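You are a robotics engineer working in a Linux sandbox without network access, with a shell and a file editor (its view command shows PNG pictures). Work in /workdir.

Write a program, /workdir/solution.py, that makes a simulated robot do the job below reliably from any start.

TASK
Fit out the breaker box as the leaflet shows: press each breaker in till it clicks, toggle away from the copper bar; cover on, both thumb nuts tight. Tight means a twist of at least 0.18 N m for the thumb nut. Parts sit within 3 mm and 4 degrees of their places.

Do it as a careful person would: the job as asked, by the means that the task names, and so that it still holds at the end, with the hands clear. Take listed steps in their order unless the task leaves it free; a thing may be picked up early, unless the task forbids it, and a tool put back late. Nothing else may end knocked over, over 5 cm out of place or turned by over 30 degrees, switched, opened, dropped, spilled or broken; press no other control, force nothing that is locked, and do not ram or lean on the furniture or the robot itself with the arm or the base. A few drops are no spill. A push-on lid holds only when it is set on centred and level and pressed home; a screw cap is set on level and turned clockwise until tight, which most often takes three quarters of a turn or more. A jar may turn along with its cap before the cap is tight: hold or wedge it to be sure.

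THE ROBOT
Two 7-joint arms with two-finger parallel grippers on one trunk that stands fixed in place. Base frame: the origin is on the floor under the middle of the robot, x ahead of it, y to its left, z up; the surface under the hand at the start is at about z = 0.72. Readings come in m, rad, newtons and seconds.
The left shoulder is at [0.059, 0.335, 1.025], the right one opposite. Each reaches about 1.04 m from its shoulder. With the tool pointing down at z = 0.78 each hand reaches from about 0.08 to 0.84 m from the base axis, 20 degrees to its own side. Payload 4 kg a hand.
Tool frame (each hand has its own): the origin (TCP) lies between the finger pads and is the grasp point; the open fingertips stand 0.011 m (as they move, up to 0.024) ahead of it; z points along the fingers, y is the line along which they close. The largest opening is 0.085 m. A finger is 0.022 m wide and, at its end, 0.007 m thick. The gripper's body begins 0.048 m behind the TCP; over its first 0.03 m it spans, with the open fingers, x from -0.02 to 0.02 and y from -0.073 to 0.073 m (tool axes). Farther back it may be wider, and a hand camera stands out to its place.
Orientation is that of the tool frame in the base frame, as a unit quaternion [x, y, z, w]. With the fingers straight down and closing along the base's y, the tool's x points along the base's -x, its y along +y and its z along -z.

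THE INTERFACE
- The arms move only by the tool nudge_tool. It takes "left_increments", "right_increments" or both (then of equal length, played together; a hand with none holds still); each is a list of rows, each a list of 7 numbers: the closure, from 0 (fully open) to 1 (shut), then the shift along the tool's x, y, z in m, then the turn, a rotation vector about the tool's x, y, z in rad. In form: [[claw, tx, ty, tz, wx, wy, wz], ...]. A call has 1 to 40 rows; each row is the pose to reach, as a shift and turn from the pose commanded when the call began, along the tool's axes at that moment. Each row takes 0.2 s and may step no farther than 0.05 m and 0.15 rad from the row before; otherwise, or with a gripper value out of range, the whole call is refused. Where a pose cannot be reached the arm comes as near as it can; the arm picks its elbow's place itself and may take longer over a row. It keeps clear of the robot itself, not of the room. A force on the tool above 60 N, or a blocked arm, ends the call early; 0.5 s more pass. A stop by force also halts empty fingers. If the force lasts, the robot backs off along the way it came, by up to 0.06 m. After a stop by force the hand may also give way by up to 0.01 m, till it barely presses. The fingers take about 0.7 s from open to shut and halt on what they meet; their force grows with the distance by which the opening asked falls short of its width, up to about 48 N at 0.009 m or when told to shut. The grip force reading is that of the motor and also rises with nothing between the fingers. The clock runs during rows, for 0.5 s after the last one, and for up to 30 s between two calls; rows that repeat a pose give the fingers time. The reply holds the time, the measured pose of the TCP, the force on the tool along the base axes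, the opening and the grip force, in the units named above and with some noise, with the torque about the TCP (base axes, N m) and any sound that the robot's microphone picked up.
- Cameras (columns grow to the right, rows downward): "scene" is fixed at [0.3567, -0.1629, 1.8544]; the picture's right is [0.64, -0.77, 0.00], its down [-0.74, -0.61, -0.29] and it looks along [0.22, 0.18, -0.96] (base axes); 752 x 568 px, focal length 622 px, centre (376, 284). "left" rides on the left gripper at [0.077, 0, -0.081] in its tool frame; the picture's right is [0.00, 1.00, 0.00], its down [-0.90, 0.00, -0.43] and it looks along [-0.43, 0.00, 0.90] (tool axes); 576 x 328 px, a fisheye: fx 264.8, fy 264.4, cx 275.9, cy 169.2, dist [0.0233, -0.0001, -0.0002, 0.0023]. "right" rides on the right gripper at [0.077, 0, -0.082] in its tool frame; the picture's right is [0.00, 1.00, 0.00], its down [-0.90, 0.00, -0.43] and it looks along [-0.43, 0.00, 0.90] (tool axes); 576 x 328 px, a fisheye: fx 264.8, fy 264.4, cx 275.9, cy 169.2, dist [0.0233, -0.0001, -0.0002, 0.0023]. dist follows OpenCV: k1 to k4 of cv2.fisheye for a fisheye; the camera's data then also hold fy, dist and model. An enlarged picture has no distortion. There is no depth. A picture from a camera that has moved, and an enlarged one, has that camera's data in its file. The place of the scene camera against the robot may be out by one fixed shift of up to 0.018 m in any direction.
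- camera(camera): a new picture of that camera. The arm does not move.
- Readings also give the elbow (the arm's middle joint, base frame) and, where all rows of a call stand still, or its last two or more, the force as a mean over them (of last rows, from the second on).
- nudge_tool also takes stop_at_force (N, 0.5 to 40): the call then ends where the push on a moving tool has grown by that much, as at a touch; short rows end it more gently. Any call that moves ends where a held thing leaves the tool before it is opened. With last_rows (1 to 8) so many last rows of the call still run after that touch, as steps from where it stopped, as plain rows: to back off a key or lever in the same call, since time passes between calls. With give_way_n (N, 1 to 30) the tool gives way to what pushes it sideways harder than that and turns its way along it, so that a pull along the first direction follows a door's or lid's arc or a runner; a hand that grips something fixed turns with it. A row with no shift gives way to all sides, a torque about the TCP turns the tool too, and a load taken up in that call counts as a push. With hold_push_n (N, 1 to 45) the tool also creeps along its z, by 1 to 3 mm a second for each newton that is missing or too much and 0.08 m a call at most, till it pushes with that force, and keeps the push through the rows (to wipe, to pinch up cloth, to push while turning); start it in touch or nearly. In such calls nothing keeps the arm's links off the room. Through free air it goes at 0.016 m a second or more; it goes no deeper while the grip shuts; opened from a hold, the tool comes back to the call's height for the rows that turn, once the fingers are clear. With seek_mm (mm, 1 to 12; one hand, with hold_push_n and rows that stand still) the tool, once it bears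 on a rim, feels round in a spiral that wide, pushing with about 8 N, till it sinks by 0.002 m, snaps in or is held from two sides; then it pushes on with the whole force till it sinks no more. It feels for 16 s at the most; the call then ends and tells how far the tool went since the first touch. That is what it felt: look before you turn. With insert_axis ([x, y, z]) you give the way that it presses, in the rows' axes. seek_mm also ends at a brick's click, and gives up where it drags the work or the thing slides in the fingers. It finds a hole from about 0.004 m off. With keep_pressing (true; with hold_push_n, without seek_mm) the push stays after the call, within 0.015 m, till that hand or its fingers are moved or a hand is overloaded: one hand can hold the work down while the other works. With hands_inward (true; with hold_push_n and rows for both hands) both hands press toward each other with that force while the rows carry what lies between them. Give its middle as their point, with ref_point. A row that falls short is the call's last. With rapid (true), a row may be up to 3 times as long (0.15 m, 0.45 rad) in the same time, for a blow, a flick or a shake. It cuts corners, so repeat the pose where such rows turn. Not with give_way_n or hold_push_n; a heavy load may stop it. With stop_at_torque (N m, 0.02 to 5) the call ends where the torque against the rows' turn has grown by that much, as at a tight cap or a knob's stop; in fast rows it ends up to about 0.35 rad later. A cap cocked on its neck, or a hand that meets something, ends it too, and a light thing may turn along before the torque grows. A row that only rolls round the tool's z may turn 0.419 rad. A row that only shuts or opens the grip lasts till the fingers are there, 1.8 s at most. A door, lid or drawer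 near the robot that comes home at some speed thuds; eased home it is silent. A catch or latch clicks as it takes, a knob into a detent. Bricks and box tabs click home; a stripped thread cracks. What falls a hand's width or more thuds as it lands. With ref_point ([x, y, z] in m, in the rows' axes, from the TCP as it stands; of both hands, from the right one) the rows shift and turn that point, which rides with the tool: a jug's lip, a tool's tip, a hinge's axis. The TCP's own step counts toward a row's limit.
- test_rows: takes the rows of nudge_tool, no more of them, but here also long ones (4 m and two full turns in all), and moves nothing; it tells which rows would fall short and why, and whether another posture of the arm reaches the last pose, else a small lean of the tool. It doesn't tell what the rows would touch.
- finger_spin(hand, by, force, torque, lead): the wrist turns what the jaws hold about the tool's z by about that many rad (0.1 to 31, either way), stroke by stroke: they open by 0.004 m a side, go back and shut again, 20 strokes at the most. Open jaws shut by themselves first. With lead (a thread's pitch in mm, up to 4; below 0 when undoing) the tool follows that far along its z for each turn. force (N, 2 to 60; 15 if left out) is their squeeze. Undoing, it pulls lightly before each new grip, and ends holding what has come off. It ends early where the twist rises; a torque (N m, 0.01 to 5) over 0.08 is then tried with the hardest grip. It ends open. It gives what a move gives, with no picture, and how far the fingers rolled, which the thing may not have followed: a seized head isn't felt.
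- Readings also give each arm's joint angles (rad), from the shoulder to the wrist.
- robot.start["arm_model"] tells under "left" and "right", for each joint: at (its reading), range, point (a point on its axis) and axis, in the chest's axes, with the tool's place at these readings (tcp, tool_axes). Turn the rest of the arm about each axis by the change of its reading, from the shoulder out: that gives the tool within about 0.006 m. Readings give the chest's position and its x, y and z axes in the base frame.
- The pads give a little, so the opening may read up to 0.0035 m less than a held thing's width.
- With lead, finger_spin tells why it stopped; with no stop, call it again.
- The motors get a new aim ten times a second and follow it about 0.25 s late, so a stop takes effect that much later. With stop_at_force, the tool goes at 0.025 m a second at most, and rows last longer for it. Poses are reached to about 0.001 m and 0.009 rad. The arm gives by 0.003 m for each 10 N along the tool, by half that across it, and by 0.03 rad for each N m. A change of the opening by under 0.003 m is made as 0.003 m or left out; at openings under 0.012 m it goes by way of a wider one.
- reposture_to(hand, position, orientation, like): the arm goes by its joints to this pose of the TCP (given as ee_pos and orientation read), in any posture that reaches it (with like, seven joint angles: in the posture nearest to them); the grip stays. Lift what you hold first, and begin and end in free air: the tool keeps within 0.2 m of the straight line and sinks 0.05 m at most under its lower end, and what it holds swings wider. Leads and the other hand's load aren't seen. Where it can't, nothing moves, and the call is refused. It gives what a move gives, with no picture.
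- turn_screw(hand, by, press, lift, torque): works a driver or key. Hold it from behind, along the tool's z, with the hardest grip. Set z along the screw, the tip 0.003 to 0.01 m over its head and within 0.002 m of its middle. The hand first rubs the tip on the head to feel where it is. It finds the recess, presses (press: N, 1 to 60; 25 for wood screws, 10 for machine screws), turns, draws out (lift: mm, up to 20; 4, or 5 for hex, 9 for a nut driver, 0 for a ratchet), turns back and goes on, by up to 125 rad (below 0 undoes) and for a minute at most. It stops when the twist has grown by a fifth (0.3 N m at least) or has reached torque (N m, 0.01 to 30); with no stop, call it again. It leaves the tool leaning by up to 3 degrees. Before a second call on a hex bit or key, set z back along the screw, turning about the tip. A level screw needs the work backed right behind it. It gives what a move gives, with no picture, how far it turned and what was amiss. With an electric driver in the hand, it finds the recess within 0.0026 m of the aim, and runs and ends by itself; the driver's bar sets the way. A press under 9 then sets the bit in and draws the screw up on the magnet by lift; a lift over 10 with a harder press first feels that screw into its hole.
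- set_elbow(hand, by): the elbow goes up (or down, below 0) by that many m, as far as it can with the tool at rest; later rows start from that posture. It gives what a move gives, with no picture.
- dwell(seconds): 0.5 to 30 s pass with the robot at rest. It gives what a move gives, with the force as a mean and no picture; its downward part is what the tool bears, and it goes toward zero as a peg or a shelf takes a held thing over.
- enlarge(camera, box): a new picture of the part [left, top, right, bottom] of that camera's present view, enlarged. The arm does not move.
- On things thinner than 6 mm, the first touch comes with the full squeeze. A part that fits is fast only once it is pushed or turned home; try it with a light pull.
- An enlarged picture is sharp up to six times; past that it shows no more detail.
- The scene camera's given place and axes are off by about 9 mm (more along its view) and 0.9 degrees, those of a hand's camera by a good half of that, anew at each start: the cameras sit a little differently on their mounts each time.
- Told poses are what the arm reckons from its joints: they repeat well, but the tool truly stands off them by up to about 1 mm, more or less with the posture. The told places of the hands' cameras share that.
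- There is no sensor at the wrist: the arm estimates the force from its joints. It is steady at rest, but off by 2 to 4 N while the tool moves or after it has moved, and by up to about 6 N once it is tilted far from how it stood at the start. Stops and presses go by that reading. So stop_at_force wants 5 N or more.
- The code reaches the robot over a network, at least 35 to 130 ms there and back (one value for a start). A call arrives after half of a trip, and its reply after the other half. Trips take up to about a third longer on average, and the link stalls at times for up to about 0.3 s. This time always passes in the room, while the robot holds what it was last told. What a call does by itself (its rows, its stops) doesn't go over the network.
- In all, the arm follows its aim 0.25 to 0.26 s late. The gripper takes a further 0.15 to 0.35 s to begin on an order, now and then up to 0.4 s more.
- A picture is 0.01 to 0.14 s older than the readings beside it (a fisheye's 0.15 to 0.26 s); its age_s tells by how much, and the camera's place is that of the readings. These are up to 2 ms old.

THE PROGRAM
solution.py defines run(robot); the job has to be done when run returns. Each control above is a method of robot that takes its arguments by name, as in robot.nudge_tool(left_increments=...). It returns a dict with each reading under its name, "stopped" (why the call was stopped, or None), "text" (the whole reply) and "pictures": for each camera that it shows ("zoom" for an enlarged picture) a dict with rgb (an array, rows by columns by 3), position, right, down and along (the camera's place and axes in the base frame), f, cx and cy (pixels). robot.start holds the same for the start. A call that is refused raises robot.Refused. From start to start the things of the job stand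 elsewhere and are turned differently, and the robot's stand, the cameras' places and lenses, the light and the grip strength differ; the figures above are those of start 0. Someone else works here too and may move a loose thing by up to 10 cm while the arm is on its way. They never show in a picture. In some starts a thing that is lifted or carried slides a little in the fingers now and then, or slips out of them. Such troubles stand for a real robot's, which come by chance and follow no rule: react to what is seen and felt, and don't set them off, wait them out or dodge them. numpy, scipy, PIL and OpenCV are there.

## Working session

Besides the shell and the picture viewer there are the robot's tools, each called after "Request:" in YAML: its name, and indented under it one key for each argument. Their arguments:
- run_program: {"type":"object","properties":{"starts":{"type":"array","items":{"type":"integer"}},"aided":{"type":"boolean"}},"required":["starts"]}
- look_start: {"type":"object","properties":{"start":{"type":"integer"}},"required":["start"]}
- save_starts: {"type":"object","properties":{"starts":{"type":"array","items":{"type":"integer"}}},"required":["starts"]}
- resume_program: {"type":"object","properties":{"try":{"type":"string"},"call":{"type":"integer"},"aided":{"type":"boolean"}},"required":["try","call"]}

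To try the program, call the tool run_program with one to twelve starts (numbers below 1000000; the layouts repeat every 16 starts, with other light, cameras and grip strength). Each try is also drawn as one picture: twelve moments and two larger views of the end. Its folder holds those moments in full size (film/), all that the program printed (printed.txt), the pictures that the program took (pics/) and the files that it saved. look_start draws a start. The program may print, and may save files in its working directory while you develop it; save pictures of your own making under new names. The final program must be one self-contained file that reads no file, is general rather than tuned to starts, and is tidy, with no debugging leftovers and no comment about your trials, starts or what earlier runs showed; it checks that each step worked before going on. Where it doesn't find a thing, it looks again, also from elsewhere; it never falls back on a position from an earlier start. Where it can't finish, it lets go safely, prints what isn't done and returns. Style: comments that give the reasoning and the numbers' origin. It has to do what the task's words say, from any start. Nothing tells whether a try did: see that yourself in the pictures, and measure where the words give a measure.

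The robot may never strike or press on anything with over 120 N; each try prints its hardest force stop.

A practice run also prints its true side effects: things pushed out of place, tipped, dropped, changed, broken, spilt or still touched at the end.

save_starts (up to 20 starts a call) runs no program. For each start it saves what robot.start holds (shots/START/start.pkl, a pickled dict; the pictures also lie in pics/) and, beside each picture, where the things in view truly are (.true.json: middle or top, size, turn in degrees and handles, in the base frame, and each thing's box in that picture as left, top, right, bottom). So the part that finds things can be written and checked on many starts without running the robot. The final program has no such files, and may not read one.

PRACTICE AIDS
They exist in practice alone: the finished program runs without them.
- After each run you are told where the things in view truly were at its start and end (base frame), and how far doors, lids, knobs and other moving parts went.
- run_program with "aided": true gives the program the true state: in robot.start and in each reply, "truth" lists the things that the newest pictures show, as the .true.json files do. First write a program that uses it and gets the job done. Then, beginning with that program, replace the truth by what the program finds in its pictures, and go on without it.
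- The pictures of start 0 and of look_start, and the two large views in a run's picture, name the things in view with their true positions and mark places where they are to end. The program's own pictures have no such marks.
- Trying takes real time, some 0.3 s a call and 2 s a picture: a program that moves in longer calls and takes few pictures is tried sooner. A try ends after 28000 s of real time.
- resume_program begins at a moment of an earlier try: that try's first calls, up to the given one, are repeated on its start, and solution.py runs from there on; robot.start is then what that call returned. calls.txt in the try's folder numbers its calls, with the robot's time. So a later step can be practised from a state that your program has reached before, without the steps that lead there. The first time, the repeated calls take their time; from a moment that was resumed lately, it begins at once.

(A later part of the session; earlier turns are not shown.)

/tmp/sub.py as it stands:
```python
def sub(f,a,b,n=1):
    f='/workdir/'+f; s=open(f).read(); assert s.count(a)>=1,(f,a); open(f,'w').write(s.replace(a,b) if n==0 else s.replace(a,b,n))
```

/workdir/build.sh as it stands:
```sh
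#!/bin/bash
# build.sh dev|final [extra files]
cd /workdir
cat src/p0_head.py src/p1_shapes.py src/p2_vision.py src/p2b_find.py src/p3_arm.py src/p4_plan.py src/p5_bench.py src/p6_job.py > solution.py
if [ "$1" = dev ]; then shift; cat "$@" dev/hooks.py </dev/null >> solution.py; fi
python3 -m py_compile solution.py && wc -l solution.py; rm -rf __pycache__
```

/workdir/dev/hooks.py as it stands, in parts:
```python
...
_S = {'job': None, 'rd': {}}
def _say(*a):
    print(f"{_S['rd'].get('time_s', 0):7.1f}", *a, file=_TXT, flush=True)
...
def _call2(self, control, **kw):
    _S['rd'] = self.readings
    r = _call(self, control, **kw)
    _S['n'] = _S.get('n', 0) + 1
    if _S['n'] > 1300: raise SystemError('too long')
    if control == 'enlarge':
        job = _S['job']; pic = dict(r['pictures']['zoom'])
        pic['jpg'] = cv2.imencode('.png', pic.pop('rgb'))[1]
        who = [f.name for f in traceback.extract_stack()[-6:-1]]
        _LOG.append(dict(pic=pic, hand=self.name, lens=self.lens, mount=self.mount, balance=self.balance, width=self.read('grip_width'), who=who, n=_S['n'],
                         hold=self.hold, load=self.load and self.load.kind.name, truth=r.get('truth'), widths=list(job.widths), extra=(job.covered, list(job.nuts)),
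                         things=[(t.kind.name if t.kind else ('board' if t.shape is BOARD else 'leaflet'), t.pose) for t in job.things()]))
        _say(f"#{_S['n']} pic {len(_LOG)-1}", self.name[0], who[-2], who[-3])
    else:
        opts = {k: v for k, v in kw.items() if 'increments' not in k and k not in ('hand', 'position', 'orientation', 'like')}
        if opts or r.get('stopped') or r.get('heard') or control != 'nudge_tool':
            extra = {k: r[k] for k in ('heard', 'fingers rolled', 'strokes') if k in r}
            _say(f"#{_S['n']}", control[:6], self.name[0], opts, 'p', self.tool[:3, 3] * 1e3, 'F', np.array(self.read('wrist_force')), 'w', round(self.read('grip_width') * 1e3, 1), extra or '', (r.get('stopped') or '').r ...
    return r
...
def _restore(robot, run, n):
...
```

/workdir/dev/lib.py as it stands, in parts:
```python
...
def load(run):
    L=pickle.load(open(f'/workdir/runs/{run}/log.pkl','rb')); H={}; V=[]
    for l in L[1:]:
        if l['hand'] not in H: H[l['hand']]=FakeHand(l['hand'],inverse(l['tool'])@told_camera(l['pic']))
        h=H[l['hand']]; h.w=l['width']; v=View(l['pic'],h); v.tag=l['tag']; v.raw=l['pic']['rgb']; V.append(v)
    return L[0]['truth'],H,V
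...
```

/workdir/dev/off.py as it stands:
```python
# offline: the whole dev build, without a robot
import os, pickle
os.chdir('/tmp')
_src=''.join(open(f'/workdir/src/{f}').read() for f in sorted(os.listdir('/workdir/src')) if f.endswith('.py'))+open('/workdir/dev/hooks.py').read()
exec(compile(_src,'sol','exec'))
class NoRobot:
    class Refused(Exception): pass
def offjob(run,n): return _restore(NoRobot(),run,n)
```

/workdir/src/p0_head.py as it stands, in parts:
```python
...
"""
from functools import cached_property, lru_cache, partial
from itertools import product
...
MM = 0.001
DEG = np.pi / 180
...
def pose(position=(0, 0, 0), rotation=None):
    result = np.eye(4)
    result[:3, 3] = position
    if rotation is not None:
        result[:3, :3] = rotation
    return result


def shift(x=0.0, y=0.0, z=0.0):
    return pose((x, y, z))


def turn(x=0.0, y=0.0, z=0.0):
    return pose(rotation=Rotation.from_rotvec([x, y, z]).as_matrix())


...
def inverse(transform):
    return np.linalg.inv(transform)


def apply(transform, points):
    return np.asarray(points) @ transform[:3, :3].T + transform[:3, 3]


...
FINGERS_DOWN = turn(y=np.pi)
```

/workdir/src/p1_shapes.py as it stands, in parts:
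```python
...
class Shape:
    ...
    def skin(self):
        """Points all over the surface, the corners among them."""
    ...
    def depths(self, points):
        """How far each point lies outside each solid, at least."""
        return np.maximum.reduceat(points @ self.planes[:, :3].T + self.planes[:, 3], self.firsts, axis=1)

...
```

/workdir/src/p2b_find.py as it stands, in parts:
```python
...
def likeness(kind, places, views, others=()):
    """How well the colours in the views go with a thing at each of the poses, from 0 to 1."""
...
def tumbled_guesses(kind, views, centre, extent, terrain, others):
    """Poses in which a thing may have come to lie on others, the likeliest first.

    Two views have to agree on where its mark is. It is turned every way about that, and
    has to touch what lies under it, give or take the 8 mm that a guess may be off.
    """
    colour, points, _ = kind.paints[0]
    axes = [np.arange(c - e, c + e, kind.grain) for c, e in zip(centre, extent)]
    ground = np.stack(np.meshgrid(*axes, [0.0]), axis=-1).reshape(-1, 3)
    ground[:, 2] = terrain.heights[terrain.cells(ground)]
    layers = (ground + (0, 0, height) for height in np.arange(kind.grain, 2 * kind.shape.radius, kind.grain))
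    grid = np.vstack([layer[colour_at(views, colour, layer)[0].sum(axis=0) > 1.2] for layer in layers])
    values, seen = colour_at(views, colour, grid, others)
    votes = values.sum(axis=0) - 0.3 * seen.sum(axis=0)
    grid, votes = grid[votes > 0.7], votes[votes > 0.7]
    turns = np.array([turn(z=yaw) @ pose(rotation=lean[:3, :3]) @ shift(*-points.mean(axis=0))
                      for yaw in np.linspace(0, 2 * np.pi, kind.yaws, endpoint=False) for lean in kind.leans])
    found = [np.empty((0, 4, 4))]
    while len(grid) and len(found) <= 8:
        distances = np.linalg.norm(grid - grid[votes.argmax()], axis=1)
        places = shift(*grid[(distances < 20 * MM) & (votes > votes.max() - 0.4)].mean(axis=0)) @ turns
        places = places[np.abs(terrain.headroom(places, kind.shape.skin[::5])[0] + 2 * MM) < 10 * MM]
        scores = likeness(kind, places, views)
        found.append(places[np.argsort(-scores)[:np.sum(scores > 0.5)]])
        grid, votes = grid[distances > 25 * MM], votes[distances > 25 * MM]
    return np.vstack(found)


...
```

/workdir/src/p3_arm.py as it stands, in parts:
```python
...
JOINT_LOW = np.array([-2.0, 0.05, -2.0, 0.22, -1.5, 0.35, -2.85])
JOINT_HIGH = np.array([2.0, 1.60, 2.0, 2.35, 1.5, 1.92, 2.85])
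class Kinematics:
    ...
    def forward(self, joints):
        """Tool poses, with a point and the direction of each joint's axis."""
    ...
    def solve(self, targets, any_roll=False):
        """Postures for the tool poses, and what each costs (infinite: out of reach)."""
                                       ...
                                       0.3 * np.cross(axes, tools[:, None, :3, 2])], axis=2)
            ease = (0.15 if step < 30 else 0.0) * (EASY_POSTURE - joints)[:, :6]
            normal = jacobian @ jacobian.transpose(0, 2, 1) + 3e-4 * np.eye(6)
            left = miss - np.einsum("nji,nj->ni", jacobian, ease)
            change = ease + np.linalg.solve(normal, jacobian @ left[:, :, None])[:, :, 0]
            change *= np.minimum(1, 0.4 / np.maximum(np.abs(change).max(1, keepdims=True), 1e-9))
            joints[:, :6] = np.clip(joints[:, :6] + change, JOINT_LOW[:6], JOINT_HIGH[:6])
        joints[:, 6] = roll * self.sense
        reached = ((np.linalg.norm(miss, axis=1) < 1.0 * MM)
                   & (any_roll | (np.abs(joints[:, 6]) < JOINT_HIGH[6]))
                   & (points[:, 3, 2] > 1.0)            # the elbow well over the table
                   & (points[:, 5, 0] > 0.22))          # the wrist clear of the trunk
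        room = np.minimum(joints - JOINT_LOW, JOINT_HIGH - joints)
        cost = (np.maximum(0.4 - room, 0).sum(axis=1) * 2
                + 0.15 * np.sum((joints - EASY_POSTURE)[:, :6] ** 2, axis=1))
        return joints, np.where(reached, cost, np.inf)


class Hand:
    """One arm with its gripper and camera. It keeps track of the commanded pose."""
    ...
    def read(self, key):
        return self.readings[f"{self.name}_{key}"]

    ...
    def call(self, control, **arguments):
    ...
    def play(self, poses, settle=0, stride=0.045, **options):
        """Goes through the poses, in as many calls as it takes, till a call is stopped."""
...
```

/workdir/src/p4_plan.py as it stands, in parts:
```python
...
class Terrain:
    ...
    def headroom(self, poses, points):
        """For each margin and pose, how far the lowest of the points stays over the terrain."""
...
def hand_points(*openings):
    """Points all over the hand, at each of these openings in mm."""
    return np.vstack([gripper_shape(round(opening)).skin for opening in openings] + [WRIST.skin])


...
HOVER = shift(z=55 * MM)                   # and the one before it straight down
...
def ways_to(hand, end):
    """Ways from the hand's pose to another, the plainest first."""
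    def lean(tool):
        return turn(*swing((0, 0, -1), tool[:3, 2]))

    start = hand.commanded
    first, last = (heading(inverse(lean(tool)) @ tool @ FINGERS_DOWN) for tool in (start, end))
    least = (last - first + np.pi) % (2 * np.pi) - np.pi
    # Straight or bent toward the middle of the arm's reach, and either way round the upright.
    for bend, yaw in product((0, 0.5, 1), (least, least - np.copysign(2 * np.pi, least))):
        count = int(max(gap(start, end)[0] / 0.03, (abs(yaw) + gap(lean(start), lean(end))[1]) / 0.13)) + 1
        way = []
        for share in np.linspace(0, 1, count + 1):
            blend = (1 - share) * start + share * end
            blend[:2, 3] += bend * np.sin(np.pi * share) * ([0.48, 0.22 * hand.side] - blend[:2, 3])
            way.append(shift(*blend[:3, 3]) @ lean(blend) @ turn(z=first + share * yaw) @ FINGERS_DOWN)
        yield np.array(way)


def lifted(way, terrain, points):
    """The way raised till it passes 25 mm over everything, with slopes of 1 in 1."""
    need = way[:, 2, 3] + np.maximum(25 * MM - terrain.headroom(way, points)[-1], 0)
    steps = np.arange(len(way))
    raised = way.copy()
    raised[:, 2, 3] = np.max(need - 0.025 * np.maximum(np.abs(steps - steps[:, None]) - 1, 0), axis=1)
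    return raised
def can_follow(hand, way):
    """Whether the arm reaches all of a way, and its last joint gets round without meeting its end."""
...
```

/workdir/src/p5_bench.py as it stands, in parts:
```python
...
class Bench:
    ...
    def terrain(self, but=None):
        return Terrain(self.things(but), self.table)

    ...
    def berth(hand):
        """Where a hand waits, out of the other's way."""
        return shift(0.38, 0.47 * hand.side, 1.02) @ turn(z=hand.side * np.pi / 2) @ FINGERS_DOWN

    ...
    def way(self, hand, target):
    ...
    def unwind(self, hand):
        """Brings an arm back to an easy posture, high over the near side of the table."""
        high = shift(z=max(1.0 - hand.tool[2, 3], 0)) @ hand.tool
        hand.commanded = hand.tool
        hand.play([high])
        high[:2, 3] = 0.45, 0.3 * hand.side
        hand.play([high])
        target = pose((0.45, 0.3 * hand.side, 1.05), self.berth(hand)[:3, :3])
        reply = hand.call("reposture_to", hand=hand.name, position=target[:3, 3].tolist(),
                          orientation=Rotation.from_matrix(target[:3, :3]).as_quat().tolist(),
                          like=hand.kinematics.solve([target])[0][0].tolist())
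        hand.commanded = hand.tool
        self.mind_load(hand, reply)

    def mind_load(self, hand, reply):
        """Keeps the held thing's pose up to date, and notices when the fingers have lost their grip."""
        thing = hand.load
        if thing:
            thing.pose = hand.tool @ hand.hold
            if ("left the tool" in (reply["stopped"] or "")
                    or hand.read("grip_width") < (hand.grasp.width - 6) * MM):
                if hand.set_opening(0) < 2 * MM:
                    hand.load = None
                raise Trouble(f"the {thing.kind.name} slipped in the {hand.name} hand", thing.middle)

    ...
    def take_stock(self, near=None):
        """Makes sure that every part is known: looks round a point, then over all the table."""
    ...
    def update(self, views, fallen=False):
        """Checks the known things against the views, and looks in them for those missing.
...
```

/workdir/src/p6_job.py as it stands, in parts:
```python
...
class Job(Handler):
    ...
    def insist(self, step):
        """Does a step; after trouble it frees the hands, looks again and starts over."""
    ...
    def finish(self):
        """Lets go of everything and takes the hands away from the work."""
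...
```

```bash
cd /workdir && cat > /tmp/e1.py <<'EOF'
exec(open('/tmp/sub.py').read())
sub('src/p2b_find.py','''        places = shift(*grid[(distances < 20 * MM) & (votes > votes.max() - 0.4)].mean(axis=0)) @ turns
        places = places[np.abs(terrain.headroom(places, kind.shape.skin[::5])[0] + 2 * MM) < 10 * MM]
        scores = likeness(kind, places, views)
        found.append(places[np.argsort(-scores)[:np.sum(scores > 0.5)]])
        grid, votes = grid[distances > 25 * MM], votes[distances > 25 * MM]
''','''        spot = grid[(distances < 20 * MM) & (votes > votes.max() - 0.4)].mean(axis=0, keepdims=True)
        grid, votes = grid[distances > 25 * MM], votes[distances > 25 * MM]
        if all(other.shape.depths(apply(inverse(other.pose), spot)).min() > 1.5 * MM for other in others):
            places = shift(*spot[0]) @ turns
            places = places[np.abs(terrain.headroom(places, kind.shape.skin[::5])[0] + 2 * MM) < 10 * MM]
            scores = likeness(kind, places, views)
            found.append(places[np.argsort(-scores)[:np.sum(scores > 0.5)]])
''')
EOF
python3 /tmp/e1.py; python3 /tmp/t23.py | cut -c1-200 | head -6; grep -n "SNAP 262" runs/028_start33/log.txt; awk '/SNAP 262/{f=1} f{print; n++} n>42{exit}' runs/028_start33/log.txt | cut -c1-260
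```

```text
1118 0.5948801040649414
(array([[498., 165., 757.],
       [588.,  -2., 814.],
       [670., 167., 757.]]), array([310, 802,   6]))
18.631237745285034 [0.75, 0.75, 0.75, 0.75, 0.75, 0.75, 0.75, 0.75, 0.75, 0.75, 0.75, 0.75] [(array([586.69, -19.32, 785.18]), 39)]
True 0.75 [586.69 -19.31 785.18] 39
277:  540.3 SNAP 262 the ground-fault breaker in place 5
  540.3 SNAP 262 the ground-fault breaker in place 5
  540.3 FIT_BREAKER 57.6
  540.3 PICK right ground-fault breaker [529.2 468.  743.4] tilt 90 width 40 final False fwd [-0.7 -0.  -0.7] tooltilt 45
  557.8 #266 pic 64 r come_over pick
  557.8  confirm ground-fault breaker True 0.88 2 [0.88, 0.89] [ 1.2 -1.6  0.4 -0.4 -0.1 -0.5]
  561.5 #268 nudge_ r {'stop_at_force': 8} p [485.6 431.4 775.3] F [-2.9 -0.1  2.4] w 54.0  
  563.4 #269 nudge_ r {'stop_at_force': 8} p [499.  441.9 758.7] F [-2.2 -1.   1.4] w 54.0  
  567.5 #271 nudge_ r {'stop_at_force': 20} p [498.9 441.2 794.6] F [-0.3  1.6  0.3] w 40.0  
  567.5 #272 pic 65 r check_hold g
  567.5  hold True 1.0 1.0 1 [ 1.2 -0.1  1.3  0.  -0.4 -0.1]
  567.5 SET_ASIDE 59.8
  567.5 UNWIND right [498.9 441.2 794.6] [1.094, 1.297, -0.246, 0.714, 1.026, 0.602, 2.025]
  574.7 TROUBLE in unwind ('reposture_to was refused: it found no way there; nothing moved',) False
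  574.7 FREE_HANDS 60.0
  574.7 #275 pic 66 r check_hold g
  574.7  hold True 0.97 0.97 1 [ 1.6 -0.2  1.7 -0.2 -3.   0. ]
  574.7 SET_ASIDE 60.1
  582.3 UNWIND right [ 423.2 -159.4  913.6] [-0.737, 0.672, -1.054, 2.025, 3.079, -0.635, 3.04]
  584.2 TROUBLE in unwind ('reposture_to was refused: it found no way there; nothing moved',) False
  584.2 FREE_HANDS 60.2
  584.2 #281 pic 67 r check_hold g
  584.2  hold True 0.96 0.96 1 [ 0.9 -0.2  1.7 -0.1 -0.4 -0.1]
  584.2 SET_ASIDE 60.3
  586.5 UNWIND right [ 421.1 -152.9  997.2] [-0.829, 0.569, -1.22, 1.878, 3.056, -0.897, 3.061]
  588.2 TROUBLE in unwind ('reposture_to was refused: it found no way there; nothing moved',) False
  588.2 FREE_HANDS 60.4
  588.2 #286 pic 68 r check_hold g
  588.2  hold True 0.95 0.95 1 [ 1.  -0.1  1.6 -0.1 -0.4 -0.1]
  588.2 SET_ASIDE 60.4
  590.3 UNWIND right [ 420.1 -150.8 1000.4] [-0.82, 0.569, -1.222, 1.866, 3.058, -0.913, 3.065]
  591.9 TROUBLE in unwind ('reposture_to was refused: it found no way there; nothing moved',) False
  591.9 FREE_HANDS 60.6
  591.9 #291 pic 69 r check_hold g
  591.9  hold True 0.95 0.95 1 [ 1.  -0.1  1.6 -0.1 -0.4 -0.2]
  591.9 SET_ASIDE 60.6
  594.0 UNWIND right [ 419.  -148.2 1001.6] [-0.813, 0.567, -1.223, 1.862, 3.06, -0.916, 3.065]
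  595.7 TROUBLE in unwind ('reposture_to was refused: it found no way there; nothing moved',) False
  595.7 FREE_HANDS 60.7
  595.7 #296 pic 70 r check_hold g
  595.7  hold True 0.95 0.95 1 [ 1.  -0.1  1.6 -0.  -0.3 -0.2]
  595.7 SET_ASIDE 60.8
  597.8 UNWIND right [ 419.  -144.5 1001.6] [-0.801, 0.567, -1.222, 1.859, 3.061, -0.918, 3.061]
  599.5 TROUBLE in unwind ('reposture_to was refused: it found no way there; nothing moved',) False
```

```bash
cd /workdir && cat > /tmp/e1.py <<'EOF'
exec(open('/tmp/sub.py').read())
sub('src/p2b_find.py','''        spot = grid[(distances < 20 * MM) & (votes > votes.max() - 0.4)].mean(axis=0, keepdims=True)
        grid, votes = grid[distances > 25 * MM], votes[distances > 25 * MM]
        if all(other.shape.depths(apply(inverse(other.pose), spot)).min() > 1.5 * MM for other in others):
            places = shift(*spot[0]) @ turns
            places = places[np.abs(terrain.headroom(places, kind.shape.skin[::5])[0] + 2 * MM) < 10 * MM]
            scores = likeness(kind, places, views)
            found.append(places[np.argsort(-scores)[:np.sum(scores > 0.5)]])
''','''        places = shift(*grid[(distances < 20 * MM) & (votes > votes.max() - 0.4)].mean(axis=0)) @ turns
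        places = places[np.abs(terrain.headroom(places, kind.shape.skin[::5])[0] + 2 * MM) < 10 * MM]
        scores = likeness(kind, places, views)
        found.append(places[np.argsort(-scores)[:np.sum(scores > 0.5)]])
        grid, votes = grid[distances > 25 * MM], votes[distances > 25 * MM]
''')
sub('src/p4_plan.py','''        yield np.array(way)


def lifted''','''        yield np.array(way)
    # Else the way on which each joint turns evenly, as that stays within their ranges.
    first, last = hand.kinematics.solve([start, end])[0]
    first[6] += 2 * np.pi * np.round((hand.read("joint angles")[6] - first[6]) / (2 * np.pi))
    count = int(np.max(np.abs(last - first) / ([0.04] * 6 + [0.13]))) + 1
    yield np.array([start, *hand.kinematics.forward(np.linspace(first, last, count + 1))[0][1:]])


def lifted''')
sub('src/p3_arm.py','''        reached = ((np.linalg.norm(miss, axis=1) < 1.0 * MM)
''','''        # How far wrist or tool go over to the other side, where the other hand waits 0.47 m out.
        across = np.max(-np.sign(self.points[1, 1]) * np.c_[points[:, 5, 1], tools[:, 1, 3]], axis=1)
        reached = ((np.linalg.norm(miss, axis=1) < 1.0 * MM) & (across < 0.36)
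''')
sub('src/p3_arm.py','''        cost = (np.maximum(0.4 - room, 0).sum(axis=1) * 2
''','''        cost = (np.maximum(0.4 - room, 0).sum(axis=1) * 2 + 10 * np.maximum(across - 0.2, 0)
''')
sub('src/p5_bench.py','''        """Brings an arm back to an easy posture, high over the near side of the table."""
        high = shift(z=max(1.0 - hand.tool[2, 3], 0)) @ hand.tool
        hand.commanded = hand.tool
        hand.play([high])
        high[:2, 3] = 0.45, 0.3 * hand.side
        hand.play([high])
        target = pose((0.45, 0.3 * hand.side, 1.05), self.berth(hand)[:3, :3])
        reply = hand.call("reposture_to", hand=hand.name, position=target[:3, 3].tolist(),
                          orientation=Rotation.from_matrix(target[:3, :3]).as_quat().tolist(),
                          like=hand.kinematics.solve([target])[0][0].tolist())
        hand.commanded = hand.tool
        self.mind_load(hand, reply)
''','''        """Takes a hand up, and the arm by its joints to an easy posture over the near side of the table.

        That is done in steps of 0.7 rad, as a wide swing of the tool is refused.
        """
        hand.commanded = hand.tool
        hand.play([shift(z=max(self.table + 0.24 - hand.tool[2, 3], 0)) @ hand.tool])
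        now = np.array(hand.read("joint angles"))
        easy = hand.kinematics.solve([pose((0.45, 0.3 * hand.side, 1.05), self.berth(hand)[:3, :3])])[0][0]
        postures = np.linspace(now, easy, int(np.abs(easy - now).max() / 0.7) + 2)[1:]
        for joints, tool in zip(postures, hand.kinematics.forward(postures)[0]):
            with suppress(Trouble):        # the next step may be granted all the same
                hand.call("reposture_to", hand=hand.name, like=joints.tolist(),
                          position=np.maximum(tool[:3, 3], (-1, -1, self.table + 0.22)).tolist(),
                          orientation=Rotation.from_matrix(tool[:3, :3]).as_quat().tolist())
        hand.commanded = hand.tool
        self.mind_load(hand)
''')
sub('src/p5_bench.py','''    def mind_load(self, hand, reply):''','''    def mind_load(self, hand):''')
sub('src/p5_bench.py','''("left the tool" in (reply["stopped"] or "")''','''("left the tool" in (hand.readings["stopped"] or "")''')
sub('src/p0_head.py','from functools import','from contextlib import suppress\nfrom functools import')
EOF
python3 /tmp/e1.py; grep -n "mind_load" src/*.py; python3 - <<'EOF'
import pickle
S=pickle.load(open('/workdir/runs/028_start33/snaps.pkl','rb'))
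print(S['start'].keys()); print(S['start']['arm_model']['right']['point'], S['start']['arm_model']['right']['range']); print([k for k in S if k!='start'])
EOF
sed -n 270,285p runs/028_start33/calls.txt | cut -c1-200
```

```text
src/p5_bench.py:64:                self.mind_load(hand, reply)
src/p5_bench.py:99:        self.mind_load(hand)
src/p5_bench.py:101:    def mind_load(self, hand):
src/p6_job.py:196:        self.mind_load(hand, hand.play([target], settle=1, stop_at_force=20))
src/p6_job.py:307:        self.mind_load(hand, hand.feel(place @ inverse(hand.hold), force, 4.5 * MM))
src/p6_job.py:461:            self.mind_load(hand, hand.play([nut @ turn(z=-angle) @ inverse(hand.hold) for angle in np.linspace(0, 2, 16)],
src/p6_job.py:479:        self.mind_load(hand, hand.play([stance(angle) for angle in np.linspace(0, yaw, 8)], settle=1))
dict_keys(['stopped', 'text', 'time_s', 'left_ee_pos', 'left_orientation', 'left_wrist_force', 'left_torque', 'left_grip_width', 'left_gripper_force', 'left_joint angles', 'left_elbow', 'right_ee_pos', 'right_orientation', 'right_wrist_force', 'right_torque', 'right_grip_width', 'right_gripper_force', 'right_joint angles', 'right_elbow', 'chest position', 'chest axes', 'pictures', 'arm_model'])
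[[0.06, -0.33, -0.1284], [0.0607, -0.3353, 0.0], [0.1374, -0.3315, 0.196], [0.2093, -0.3165, 0.3932], [0.3651, -0.181, 0.3637], [0.4461, -0.1145, 0.3481], [0.4459, -0.1144, 0.1806]] [[-3.05433, 3.05433], [-2.19911, 2.19911], [-3.05433, 3.05433], [0.03491, 2.53073], [-3.05433, 3.05433], [-2.04204, 2.04204], [-3.05433, 3.05433]]
[40, 88, 99, 126, 135, 160, 169, 216, 225, 237, 247, 262]
270 565.2 s nudge_tool
271 567.5 s nudge_tool
272 567.6 s enlarge
273 569.4 s nudge_tool
274 574.7 s nudge_tool
275 575.0 s enlarge
276 580.6 s nudge_tool
277 581.5 s nudge_tool
278 582.3 s nudge_tool
279 583.3 s nudge_tool
280 584.2 s nudge_tool
281 584.5 s enlarge
282 585.6 s nudge_tool
283 586.5 s nudge_tool
284 587.3 s nudge_tool
285 588.2 s nudge_tool
```

```bash
cd /workdir && cat > /tmp/e1.py <<'EOF'
exec(open('/tmp/sub.py').read())
sub('src/p5_bench.py','''    def mind_load(self, hand):''','''    def mind_load(self, hand, reply):''')
sub('src/p5_bench.py','''("left the tool" in (hand.readings["stopped"] or "")''','''("left the tool" in (reply["stopped"] or "")''')
sub('src/p5_bench.py','''        self.mind_load(hand)
''','''        self.mind_load(hand, hand.readings)
''')
EOF
python3 /tmp/e1.py; cat > /tmp/x1.py <<'EOF'
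def _test(robot):
    job=_restore(robot,'028_start33',262); h=job.hands[1]
    h.readings.update({k:v for k,v in robot.start.items() if k!='pictures'}); h.commanded=h.tool; h.opening=0
    _say(h.read('joint angles'))
    c=Hand.call
    def c2(s,control,**k):
        try: r=c(s,control,**k)
        except Trouble as t: _say('refused',t.args); raise
        _say('   j',s.read('joint angles')); return r
    Hand.call=c2
    job.unwind(h)
EOF
./build.sh dev /tmp/x1.py
```

```text
2174 solution.py
```

Request:
resume_program:
  try: "028_start33"
  call: 284

```text
start 33: the program ran to its end; ended at 595 s after 6 calls; force stops 0; side effects: breaker fault is still touched; picture: runs/029_start33/film.png
truly, at the start (base frame, m): breaker cover middle [0.595, -0.26, 0.753], turned -90.0 degrees; double breaker middle [0.829, 0.301, 0.751], turned -5.0 degrees; ground-fault breaker middle [0.541, 0.533, 0.742], turned 90.0 degrees; single breaker middle [0.74, 0.491, 0.744], turned 162.0 degrees; single breaker middle [0.744, 0.29, 0.744], turned 122.0 degrees; ground-fault breaker middle [0.683, 0.404, 0.744], turned 92.0 degrees; single breaker middle [0.648, 0.328, 0.744], turned 128.0 degrees; single breaker middle [0.459, 0.257, 0.74], turned -180.0 degrees; thumb nut middle [0.734, -0.071, 0.74], turned -94.0 degrees; thumb nut middle [0.765, -0.21, 0.74], turned 83.0 degrees; breaker box middle [0.595, 0.08, 0.771], turned -90.0 degrees; breaker box kit board middle [0.639, 0.04, 0.73], turned -90.0 degrees
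truly, at the end (base frame, m): breaker cover middle [0.595, -0.26, 0.753], turned -90.0 degrees; double breaker middle [0.595, 0.156, 0.782], turned -90.0 degrees; ground-fault breaker middle [0.743, -0.168, 1.125], turned 154.0 degrees; single breaker middle [0.741, 0.49, 0.744], turned 163.0 degrees; single breaker middle [0.595, 0.067, 0.782], turned -90.0 degrees; ground-fault breaker middle [0.595, 0.118, 0.782], turned -90.0 degrees; single breaker middle [0.595, 0.093, 0.782], turned -90.0 degrees; single breaker middle [0.459, 0.257, 0.74], turned -180.0 degrees; thumb nut middle [0.734, -0.071, 0.74], turned -94.0 degrees; thumb nut middle [0.765, -0.21, 0.74], turned 83.0 degrees; breaker box leaflet middle [0.902, 0.04, 0.853], turned -90.0 degrees
```

```bash
cd /workdir && cut -c1-220 runs/029_start33/log.txt
```

```text
    0.0 [-0.833, 0.565, -1.227, 1.873, 3.056, -0.904, 3.058]
    0.0 UNWIND right [ 421.  -152.7 1000.4] [-0.833, 0.565, -1.227, 1.873, 3.056, -0.904, 3.058]
  588.5    j [-0.833, 0.565, -1.227, 1.873, 3.056, -0.904, 3.058]
  591.1 #264 repost r {} p [ 580.7 -100.3 1083.1] F [-0.5  0.8  1.4] w 40.0  
  591.1    j [-0.695, 0.496, -1.038, 1.822, 2.459, -0.452, 2.731]
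  594.0 #265 repost r {} p [ 711.1 -197.4 1131.4] F [-0.7  0.  -0.8] w 40.0  
  594.0    j [-0.555, 0.429, -0.845, 1.766, 1.859, -0.009, 2.412]
  594.0 refused ('reposture_to was refused: it found no way there; nothing moved',)
  594.0 refused ('reposture_to was refused: it found no way there; nothing moved',)
  594.0 refused ('reposture_to was refused: it found no way there; nothing moved',)
  594.0 END cpu 1.273305663
```

```bash
cd /workdir && grep -l UNWIND runs/*/log.txt; grep -h -A3 UNWIND runs/025_start46/log.txt | cut -c1-200 | head; cat > /tmp/x1.py <<'EOF'
def _test(robot):
    job=_restore(robot,'028_start33',262); h=job.hands[1]
    h.readings.update({k:v for k,v in robot.start.items() if k!='pictures'}); h.commanded=h.tool; h.opening=0
    np.set_printoptions(precision=2)
    _say(h.read('joint angles'))
    now=np.array(h.read('joint angles'))
    easy = h.kinematics.solve([pose((0.45, 0.3 * h.side, 1.05), job.berth(h)[:3, :3])])[0][0]
    _say(easy)
    for joints in np.linspace(now,easy,13)[1:]:
        tool=h.kinematics.forward(joints[None])[0][0]
        for like in (dict(like=joints.tolist()),{}):
            try:
                r=h.call("reposture_to", hand=h.name, position=tool[:3,3].tolist(), orientation=Rotation.from_matrix(tool[:3, :3]).as_quat().tolist(),**like)
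                _say('ok',bool(like),joints,h.read('joint angles'),r['text'][:150].replace('\n',' ')); break
            except Trouble as t: _say('refused',bool(like),joints,tool[:3,3],t.args)
EOF
./build.sh dev /tmp/x1.py
```

```text
runs/009_start0/log.txt
runs/010_start17/log.txt
runs/010_start29/log.txt
runs/011_start17/log.txt
runs/011_start19/log.txt
runs/011_start29/log.txt
runs/021_start17/log.txt
runs/022_start35/log.txt
runs/025_start38/log.txt
runs/025_start46/log.txt
runs/027_start46/log.txt
runs/028_start32/log.txt
runs/028_start33/log.txt
runs/028_start36/log.txt
runs/028_start37/log.txt
runs/028_start39/log.txt
runs/029_start33/log.txt
  196.3 UNWIND right [455.5 244.6 794. ] [0.932, 0.958, -0.337, 1.463, 1.323, 0.614, 1.461]
  202.6 #96 repost r {} p [ 449.9 -299.9 1050. ] F [ 0.  -0.2  0.8] w 40.0  
  207.6 #99 pic 28 r check_hold g
  207.6  hold True 0.93 0.93 1 [-0.1 -0.1 -0.5  0.  -0.1 -0.2]
2178 solution.py
```

Request:
resume_program:
  try: "028_start33"
  call: 284

```text
start 33: the program ran to its end; ended at 606 s after 12 calls; force stops 0; side effects: breaker fault is still touched; picture: runs/030_start33/film.png
truly, at the start (base frame, m): breaker cover middle [0.595, -0.26, 0.753], turned -90.0 degrees; double breaker middle [0.829, 0.301, 0.751], turned -5.0 degrees; ground-fault breaker middle [0.541, 0.533, 0.742], turned 90.0 degrees; single breaker middle [0.74, 0.491, 0.744], turned 162.0 degrees; single breaker middle [0.744, 0.29, 0.744], turned 122.0 degrees; ground-fault breaker middle [0.683, 0.404, 0.744], turned 92.0 degrees; single breaker middle [0.648, 0.328, 0.744], turned 128.0 degrees; single breaker middle [0.459, 0.257, 0.74], turned -180.0 degrees; thumb nut middle [0.734, -0.071, 0.74], turned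 -94.0 degrees; thumb nut middle [0.765, -0.21, 0.74], turned 83.0 degrees; breaker box middle [0.595, 0.08, 0.771], turned -90.0 degrees; breaker box kit board middle [0.639, 0.04, 0.73], turned -90.0 degrees
truly, at the end (base frame, m): breaker cover middle [0.595, -0.26, 0.753], turned -90.0 degrees; double breaker middle [0.595, 0.156, 0.782], turned -90.0 degrees; ground-fault breaker middle [0.45, -0.317, 1.01], turned -89.0 degrees; single breaker middle [0.741, 0.49, 0.744], turned 163.0 degrees; single breaker middle [0.595, 0.067, 0.782], turned -90.0 degrees; ground-fault breaker middle [0.595, 0.118, 0.782], turned -90.0 degrees; single breaker middle [0.595, 0.093, 0.782], turned -90.0 degrees; single breaker middle [0.459, 0.257, 0.74], turned -180.0 degrees; thumb nut middle [0.734, -0.071, 0.74], turned -94.0 degrees; thumb nut middle [0.765, -0.21, 0.74], turned 83.0 degrees
```

```bash
cd /workdir && grep -v "#" runs/030_start33/log.txt | cut -c1-200
```

```text
    0.0 [-0.833, 0.565, -1.227, 1.873, 3.056, -0.904, 3.058]
    0.0 [-0.13  0.22 -0.26  1.61  0.06  1.32  1.44]
  589.3 ok True [-0.77  0.54 -1.15  1.85  2.81 -0.72  2.92] [-0.773, 0.534, -1.141, 1.855, 2.793, -0.714, 2.936] time_s: 589.3 left_ee_pos: [0.3793, 0.469, 1.0193] left_orientation: [0.708, -0.706, 0.
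  590.7 ok True [-0.72  0.51 -1.07  1.83  2.56 -0.53  2.79] [-0.719, 0.515, -1.079, 1.822, 2.585, -0.532, 2.765] time_s: 590.7 left_ee_pos: [0.3792, 0.4691, 1.0193] left_orientation: [0.708, -0.706, 0
  592.4 ok True [-0.66  0.48 -0.98  1.81  2.31 -0.35  2.65] [-0.642, 0.468, -0.96, 1.803, 2.293, -0.358, 2.656] time_s: 592.4 left_ee_pos: [0.3793, 0.469, 1.0193] left_orientation: [0.708, -0.706, 0.0
  593.9 ok True [-0.6   0.45 -0.9   1.78  2.06 -0.16  2.52] [-0.588, 0.447, -0.887, 1.782, 2.047, -0.168, 2.52] time_s: 593.9 left_ee_pos: [0.3793, 0.469, 1.0193] left_orientation: [0.708, -0.706, 0.0
  595.4 ok True [-0.54  0.42 -0.82  1.76  1.81  0.02  2.38] [-0.565, 0.436, -0.866, 1.763, 1.834, 0.049, 2.367] time_s: 595.4 left_ee_pos: [0.3792, 0.469, 1.0193] left_orientation: [0.708, -0.706, 0.0
  597.0 ok True [-0.48  0.39 -0.74  1.74  1.56  0.21  2.25] [-0.464, 0.386, -0.714, 1.738, 1.527, 0.195, 2.272] time_s: 597.0 left_ee_pos: [0.3793, 0.469, 1.0193] left_orientation: [0.708, -0.706, 0.0
  598.5 ok True [-0.42  0.36 -0.66  1.72  1.31  0.4   2.11] [-0.436, 0.368, -0.684, 1.714, 1.318, 0.407, 2.107] time_s: 598.5 left_ee_pos: [0.3792, 0.469, 1.0192] left_orientation: [0.708, -0.706, 0.0
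  600.1 ok True [-0.37  0.33 -0.58  1.69  1.06  0.58  1.98] [-0.354, 0.33, -0.56, 1.698, 1.047, 0.571, 1.986] time_s: 600.1 left_ee_pos: [0.3792, 0.469, 1.0192] left_orientation: [0.708, -0.706, 0.001
  601.6 ok True [-0.31  0.31 -0.5   1.67  0.81  0.77  1.84] [-0.298, 0.302, -0.487, 1.677, 0.806, 0.761, 1.838] time_s: 601.6 left_ee_pos: [0.3792, 0.469, 1.0192] left_orientation: [0.708, -0.706, 0.0
  603.2 ok True [-0.25  0.28 -0.42  1.65  0.56  0.95  1.71] [-0.253, 0.279, -0.429, 1.651, 0.567, 0.956, 1.698] time_s: 603.2 left_ee_pos: [0.3792, 0.4691, 1.0192] left_orientation: [0.708, -0.706, 0.
  604.7 ok True [-0.19  0.25 -0.34  1.63  0.31  1.14  1.57] [-0.195, 0.246, -0.344, 1.632, 0.307, 1.134, 1.573] time_s: 604.7 left_ee_pos: [0.3792, 0.469, 1.0192] left_orientation: [0.708, -0.706, 0.0
  606.3 ok True [-0.13  0.22 -0.26  1.61  0.06  1.32  1.44] [-0.143, 0.222, -0.274, 1.604, 0.065, 1.325, 1.431] time_s: 606.3 left_ee_pos: [0.3792, 0.469, 1.0192] left_orientation: [0.708, -0.706, 0.0
  606.3 END cpu 0.83742793
```

```bash
cd /workdir && sed -i 's/That is done in steps of 0.7 rad, as a wide swing of the tool is refused./That is done in steps of 0.25 rad, as a wide swing of the tool may be refused./; s/np.abs(easy - now).max() \/ 0.7)/np.abs(easy - now).max() \/ 0.25)/' src/p5_bench.py; for r in 028_start32 028_start36 028_start37 028_start39 027_start46; do echo == $r; grep -B2 -A2 UNWIND runs/$r/log.txt | cut -c1-170 | head -12; done
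```

```text
== 028_start32
   13.9 #9 pic 4 r tune_camera g
   13.9 TUNE right [ 2.3  3.5  4.   0.2 -0.1 -0.3] [0.98, 0.9, 0.85] [594.8 -69.5 731.6] -90.0 [104.7 100.3  95.4]
   23.8 UNWIND left [530.9  55.3 977.2] [3.063, -1.052, 1.593, 1.255, 1.072, 1.707, 1.576]
   33.7 #15 repost l {} p [ 449.9  300.  1049.9] F [-1.8 -0.7 -1.3] w 85.2  
   37.6 #17 pic 5 l tune_camera g
== 028_start36
  186.0 FIT_BREAKER 33.2
  186.0 PICK right ground-fault breaker [452.3 287.6 738.3] tilt 101 width 74 final False fwd [-0.8 -0.  -0.6] tooltilt 46
  194.8 UNWIND right [ 379.5 -470.2 1019.4] [-0.379, 0.129, 0.044, 1.81, -0.005, 1.201, 1.993]
  198.8 #94 repost r {} p [ 450.5 -299.3 1050.1] F [-0.6 -1.4 -1.6] w 85.2  
  205.2 #97 pic 27 r come_over pick
--
  214.2  hold True 0.96 0.96 1 [-0.   0.1  0.8  0.3  0.2 -0.1]
  214.2 SET_ASIDE 35.7
  214.2 UNWIND right [451.8 289.2 782.9] [1.189, 1.066, -0.122, 1.34, 1.412, 0.716, 1.215]
  220.9 #106 repost r {} p [ 450.  -299.9 1050.3] F [ 0.1  1.  -1.1] w 74.0  
  224.7 #108 pic 29 r check_hold g
== 028_start37
  140.7 FIT_BREAKER 24.4
  140.7 PICK right ground-fault breaker [784.3 207.3 744.7] tilt 90 width 74 final False fwd [-0.7 -0.  -0.7] tooltilt 45
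  149.5 UNWIND right [ 380.  -469.9 1019.5] [-0.459, 0.136, -0.047, 1.801, 0.003, 1.206, 1.983]
  153.4 #73 repost r {} p [ 449.7 -299.9 1049.9] F [ 1.3 -0.9  0.2] w 85.0  
  158.8 #75 pic 23 r come_over pick
--
  168.2  hold True 0.92 0.92 1 [ 0.4 -0.   0.4  0.  -0.4  0. ]
  168.2 SET_ASIDE 26.9
  168.2 UNWIND right [785.7 207.3 788.5] [0.784, 1.299, 0.279, 0.716, -0.005, 0.391, -0.375]
  176.6 #84 repost r {} p [ 450.1 -300.2 1050.2] F [ 0.9 -0.3 -2.2] w 74.1  
  183.2 #87 pic 25 r check_hold g
== 028_start39
   14.6 #9 pic 4 r tune_camera g
   14.6 TUNE right [-0.9  0.1 11.9  0.2  0.6  0.3] [0.96, 0.86, 0.82] [645.   29.6 731.8] -90.15 [106.9 100.4  93.6]
   25.1 UNWIND left [595.7  84.9 971.2] [3.065, -1.127, 1.583, 1.054, 1.173, 1.775, 1.927]
   35.0 #15 repost l {} p [ 450.5  299.9 1049.5] F [ 0.1 -0.1 -0.1] w 85.1  
   38.6 #17 pic 5 l tune_camera g
--
  180.3  hold True 0.47 0.62 140 [-1.5  0.2 -4.4  0.1 -5.6  0.1]
  180.3 SET_ASIDE 33.2
  180.3 UNWIND left [734.4 467.  797. ] [-0.396, 1.395, 0.367, 0.337, -0.929, 1.679, -1.168]
  198.4 #85 repost l {} p [ 450.1  299.4 1050.1] F [ 1.6  0.9 -3.3] w 73.9  
  205.5 #88 pic 34 l check_hold g
--
== 027_start46
  206.2  hold True 0.94 0.94 1 [ 0.4 -0.1 -0.1 -0.  -0.2 -0. ]
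  206.2 SET_ASIDE 40.7
  206.2 UNWIND right [455.4 244.7 794.5] [0.932, 0.958, -0.339, 1.464, 1.325, 0.618, 1.464]
  212.3 #95 repost r {} p [ 449.7 -300.1 1050.1] F [ 1.9 -1.1  1.1] w 40.0  
  216.3 #97 pic 28 r check_hold g
--
  503.4 FIT_BREAKER 78.7
  503.4 PICK left single breaker [581.8 451.3 738.5] tilt 94 width 74 final False fwd [-0.6 -0.  -0.8] tooltilt 59
  503.4 UNWIND left [596.6  -6.7 898.7] [0.607, 0.892, 0.131, 0.941, -0.113, 1.309, -2.072]
  519.1 #234 repost l {} p [ 450.1  300.  1049.8] F [2.4 0.3 0.1] w 85.3  
  523.6 #236 pic 58 l come_over pick
--
```

```bash
cd /workdir && cat > /tmp/e1.py <<'EOF'
exec(open('/tmp/sub.py').read())
sub('src/p5_bench.py','''        """Where a hand waits, out of the other's way."""
        return shift(0.38, 0.47 * hand.side, 1.02)''','''        """Where a hand waits: out of the other's way, and so far out that its upper arm leans.

        When that stands upright, the shoulder may swing round to the end of its range.
        """
        return shift(0.42, 0.63 * hand.side, 1.0)''')
sub('src/p3_arm.py','''        # How far wrist or tool go over to the other side, where the other hand waits 0.47 m out.''','''        # How far wrist or tool go over to the other side, where the other hand waits 0.63 m out.''')
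sub('src/p3_arm.py','(across < 0.36)','(across < 0.44)')
sub('src/p5_bench.py','pose((0.45, 0.3 * hand.side, 1.05), self.berth(hand)[:3, :3])','pose((0.52, 0.3 * hand.side, 1.03), self.berth(hand)[:3, :3])')
sub('dev/hooks.py','''    if _S['n'] > 1300''','''    q = np.array(self.read('joint angles'))
    if np.any(q < JOINT_LOW - 0.2) or np.any(q > JOINT_HIGH + 0.2) or q[1] < 0.1: _say(f"#{_S['n']} POSTURE", self.name, q.round(2).tolist(), self.tool[:3, 3] * 1e3)
    if _S['n'] > 1300''')
EOF
python3 /tmp/e1.py; cat > /tmp/t25.py <<'EOF'
exec(open('/workdir/dev/off.py').read())
np.set_printoptions(precision=2)
job=offjob('028_start33',262); rng=np.random.default_rng(0)
for h in job.hands: print(h.kinematics.solve([job.berth(h), pose((0.52, 0.3 * h.side, 1.03), job.berth(h)[:3, :3])]))
terr=job.terrain(); pts=hand_points(85)
for h in job.hands:
    P=np.array([shift(rng.uniform(.35,.85),rng.uniform(-.55,.55),rng.uniform(.8,.86))@turn(z=rng.uniform(0,7))@turn(y=rng.choice([0,35,45,55,60])*DEG)@turn(z=rng.choice([0,np.pi]))@FINGERS_DOWN for _ in range(900)])
    J,C=h.kinematics.solve(P); ok=np.isfinite(C)&np.isfinite(h.kinematics.solve(HOVER@P)[1])&(terr.headroom(P,pts)[0]>0); P,J=P[ok],J[ok]
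    res=[]
    for k in range(0,min(len(P)-1,120)):
        h.commanded=P[k]; h.readings[h.name+'_joint angles']=J[k]
        res.append(next((i for i,w in enumerate(ways_to(h,P[k+1])) if can_follow(h,lifted(w,terr,pts))),-1))
    print(h.name,len(P),np.unique(res,return_counts=True))
EOF
python3 /tmp/t25.py
```

```text
(array([[-0.65,  0.42,  0.07,  1.48, -0.03,  1.25,  2.29],
       [-0.11,  0.4 , -0.26,  1.43,  0.1 ,  1.33,  1.42]]), array([0.18, 0.14]))
(array([[-0.65,  0.42,  0.07,  1.48, -0.03,  1.25,  2.3 ],
       [-0.11,  0.4 , -0.26,  1.43,  0.1 ,  1.33,  1.42]]), array([0.19, 0.15]))
left 246 (array([-1,  0,  1,  6]), array([ 2, 83, 24, 11]))
right 232 (array([0, 1, 3, 6]), array([88, 19,  1, 12]))
```

```bash
cd /workdir && cat > /tmp/x1.py <<'EOF'
def _test(robot):
    job=_restore(robot,'028_start37',160); h=job.hands[0]
    h.readings.update({k:v for k,v in robot.start.items() if k!='pictures'}); h.commanded=h.tool; h.opening=0
    job.loose.remove(min(job.loose,key=lambda t:np.linalg.norm(t.middle-[.393,-.248,.756])))
    job.take_stock(np.array([.595,-.006,.867]))
    job.insist(job.steps[0][1])
    job.finish()
EOF
./build.sh dev /tmp/x1.py
```

```text
2175 solution.py
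```

Request:
resume_program:
  try: "028_start37"
  call: 172

```text
start 37: the program ran to its end; ended at 485 s after 49 calls; force stops 0; side effects: none; picture: runs/031_start37/film.png
truly, at the start (base frame, m): breaker cover middle [0.595, -0.36, 0.753], turned -90.0 degrees; double breaker middle [0.725, 0.408, 0.757], turned 85.0 degrees; ground-fault breaker middle [0.519, 0.286, 0.744], turned 85.0 degrees; single breaker middle [0.461, 0.167, 0.74], turned 180.0 degrees; single breaker middle [0.618, 0.421, 0.744], turned 86.0 degrees; ground-fault breaker middle [0.785, 0.207, 0.744], turned -3.0 degrees; single breaker middle [0.501, 0.364, 0.744], turned 9.0 degrees; single breaker middle [0.686, 0.198, 0.744], turned 48.0 degrees; thumb nut middle [0.719, -0.158, 0.74], turned -60.0 degrees; thumb nut middle [0.796, -0.38, 0.74], turned 65.0 degrees; breaker box middle [0.595, -0.02, 0.771], turned -90.0 degrees; breaker box kit board middle [0.64, -0.06, 0.73], turned -90.0 degrees
truly, at the end (base frame, m): breaker cover middle [0.595, -0.36, 0.753], turned -90.0 degrees; double breaker middle [0.595, 0.056, 0.782], turned -90.0 degrees; ground-fault breaker middle [0.519, 0.286, 0.744], turned 89.0 degrees; single breaker middle [0.461, 0.167, 0.74], turned 180.0 degrees; single breaker middle [0.595, -0.007, 0.782], turned -91.0 degrees; ground-fault breaker middle [0.595, 0.018, 0.782], turned -90.0 degrees; single breaker middle [0.501, 0.364, 0.744], turned 8.0 degrees; single breaker middle [0.686, 0.198, 0.744], turned 51.0 degrees; thumb nut middle [0.719, -0.158, 0.74], turned -60.0 degrees; thumb nut middle [0.796, -0.38, 0.74], turned 65.0 degrees
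```

```bash
cd /workdir && cat tools/brief.sh; cut -c1-190 runs/031_start37/log.txt | grep -v "pic \|confirm" | head -70
```

```text
#!/bin/bash
# brief.sh RUN [pattern] : the main events of a run
grep -E "${2:-PICK|TROUBLE|STOCK |UNWIND|FAST|ON STUD|Error|PUT_DOWN|DRAG|MAKE_ROOM|END}" /workdir/runs/$1/log.txt | grep -v TAKE_STOCK | cut -c1-${3:-150} | sed 's/  */ /g'
    0.0 TAKE_STOCK 0.9
  364.8  box True 0.88 0.88 5 [ 0.1 -0.3 -0.   0.2]
  364.8 STOCK  [('gro', [519, 286, 745], 90), ('sin', [501, 364, 745], 90), ('sin', [462, 167, 740], 78), ('sin', [686, 198, 745], 90), ('cov', [596, -359, 753], 0), ('thu', [796, -380, 741]
  377.8  box True 0.79 0.79 5 [-0.  -0.1 -0.  -0. ]
  377.8 STOCK {'fallen': True} [('gro', [519, 286, 745], 90), ('sin', [501, 364, 745], 90), ('sin', [462, 167, 740], 78), ('sin', [686, 198, 745], 90), ('cov', [596, -359, 753], 0), ('thu', 
  377.8 SNAP 168 the single breaker in place 3
  377.8 FIT_BREAKER 26.9
  377.8 PICK right single breaker [586.8 -19.2 785.4] tilt 38 width 74 final False fwd [-0.7 -0.  -0.7] tooltilt 24
  417.4 #173 nudge_ r {'stop_at_force': 8} p [595.9 -33.5 810.4] F [-1.9 -1.   3.2] w 85.0  
  419.2 #174 nudge_ r {'stop_at_force': 8} p [588.2 -28.1 789.2] F [-0.4  0.1  1.5] w 85.0  
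  422.9 #176 nudge_ r {'stop_at_force': 20} p [588.6 -27.6 824.1] F [ 0.2  0.  -0.8] w 74.1  
  422.9  hold True 0.94 0.94 1 [ 0.  -0.   0.9  0.1 -0.  -0. ]
  422.9 SET_ASIDE 30.1
  426.8  hold True 0.82 0.82 1 [ 0.2  0.   1.1  0.1  0.4 -0.1]
  428.8 #181 nudge_ r {'stop_at_force': 6} p [390.4 -66.8 756.4] F [-0.7  0.9  3.8] w 74.1  row 2 (right hand): TOUCH
  428.8  lower -> 2.7 in box [  40.7 -211.7  -10.8    0.2   -0.1   45. ]
  431.9 PICK left single breaker [384.3 -60.4 756.7] tilt 0 width 40 final True fwd [ 0.  0. -1.] tooltilt 0
  450.4 #190 nudge_ l {'stop_at_force': 8} p [383.8 -59.6 820.5] F [ 1.2  0.  -0.5] w 54.2  
  452.1 #191 nudge_ l {'stop_at_force': 8} p [385.  -60.2 795.6] F [2.1 0.1 0.2] w 54.2  
  455.9 #193 nudge_ l {'stop_at_force': 20} p [385.  -60.2 830.5] F [ 1.6 -1.  -2.5] w 40.2  
  455.9  hold True 0.99 0.99 1 [-1.7 -0.1  0.5 -0.3 -0.3 -0. ]
  459.7  hold True 0.89 0.89 1 [-1.8 -0.   2.9 -0.3  0.1 -0.1]
  459.7  box True 0.91 0.93 5 [ 2.1 -0.6 -0.  -0. ]
  459.7 SNAP 197 fetched
  463.4 #198 nudge_ l {'stop_at_force': 8} p [593.7 -13.3 837.7] F [ 2.1 -0.9 -0.4] w 40.2  
  463.4  lower -> -0.5 in box [-10.1  -1.7  28.3  -0.3  -0.1  -0. ]
  463.4  hold True 0.93 0.93 1 [-1.9 -0.   3.  -0.3  0.2 -0.2]
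  463.4  box True 0.94 0.94 5 [-2.5  0.3  0.  -0. ]
  464.7 #200 nudge_ l {'stop_at_force': 10} p [594.9  -8.5 832.3] F [ 2.8 -1.5 -0.4] w 40.2  
  464.7  lower -> -0.0 in box [-12.3  -0.8  22.8  -0.3  -0.2  -0.4]
  465.9 #201 nudge_ l {'stop_at_force': 6} p [595.1  -8.5 824. ] F [ 2.  -0.4  1. ] w 40.2  row 2 (left hand): TOUCH
  465.9  lower -> 2.7 in box [-12.2  -0.5  14.5  -0.2  -0.3  -0.4]
  468.1 #202 nudge_ l {'hold_push_n': 14} p [595.4  -8.9 823.8] F [ 0.1  1.2 11.9] w 40.2  
  470.3 #203 nudge_ l {'hold_push_n': 22} p [594.8  -9.  823.1] F [-3.8  3.9 21.1] w 40.2 {'heard': 'snap'} 
  472.9 #204 nudge_ l {'hold_push_n': 2} p [594.8  -9.  823.1] F [ 2.2 -0.5  0.5] w 40.2  
  476.4 FREE_HANDS 33.5
  477.8 #207 nudge_ l {'stop_at_force': 20} p [594.7  -8.3 919.7] F [ 1.9 -1.2 -1.6] w 53.8  
  477.8 FREE_HANDS 33.5
  484.6 END cpu 33.511887333
```

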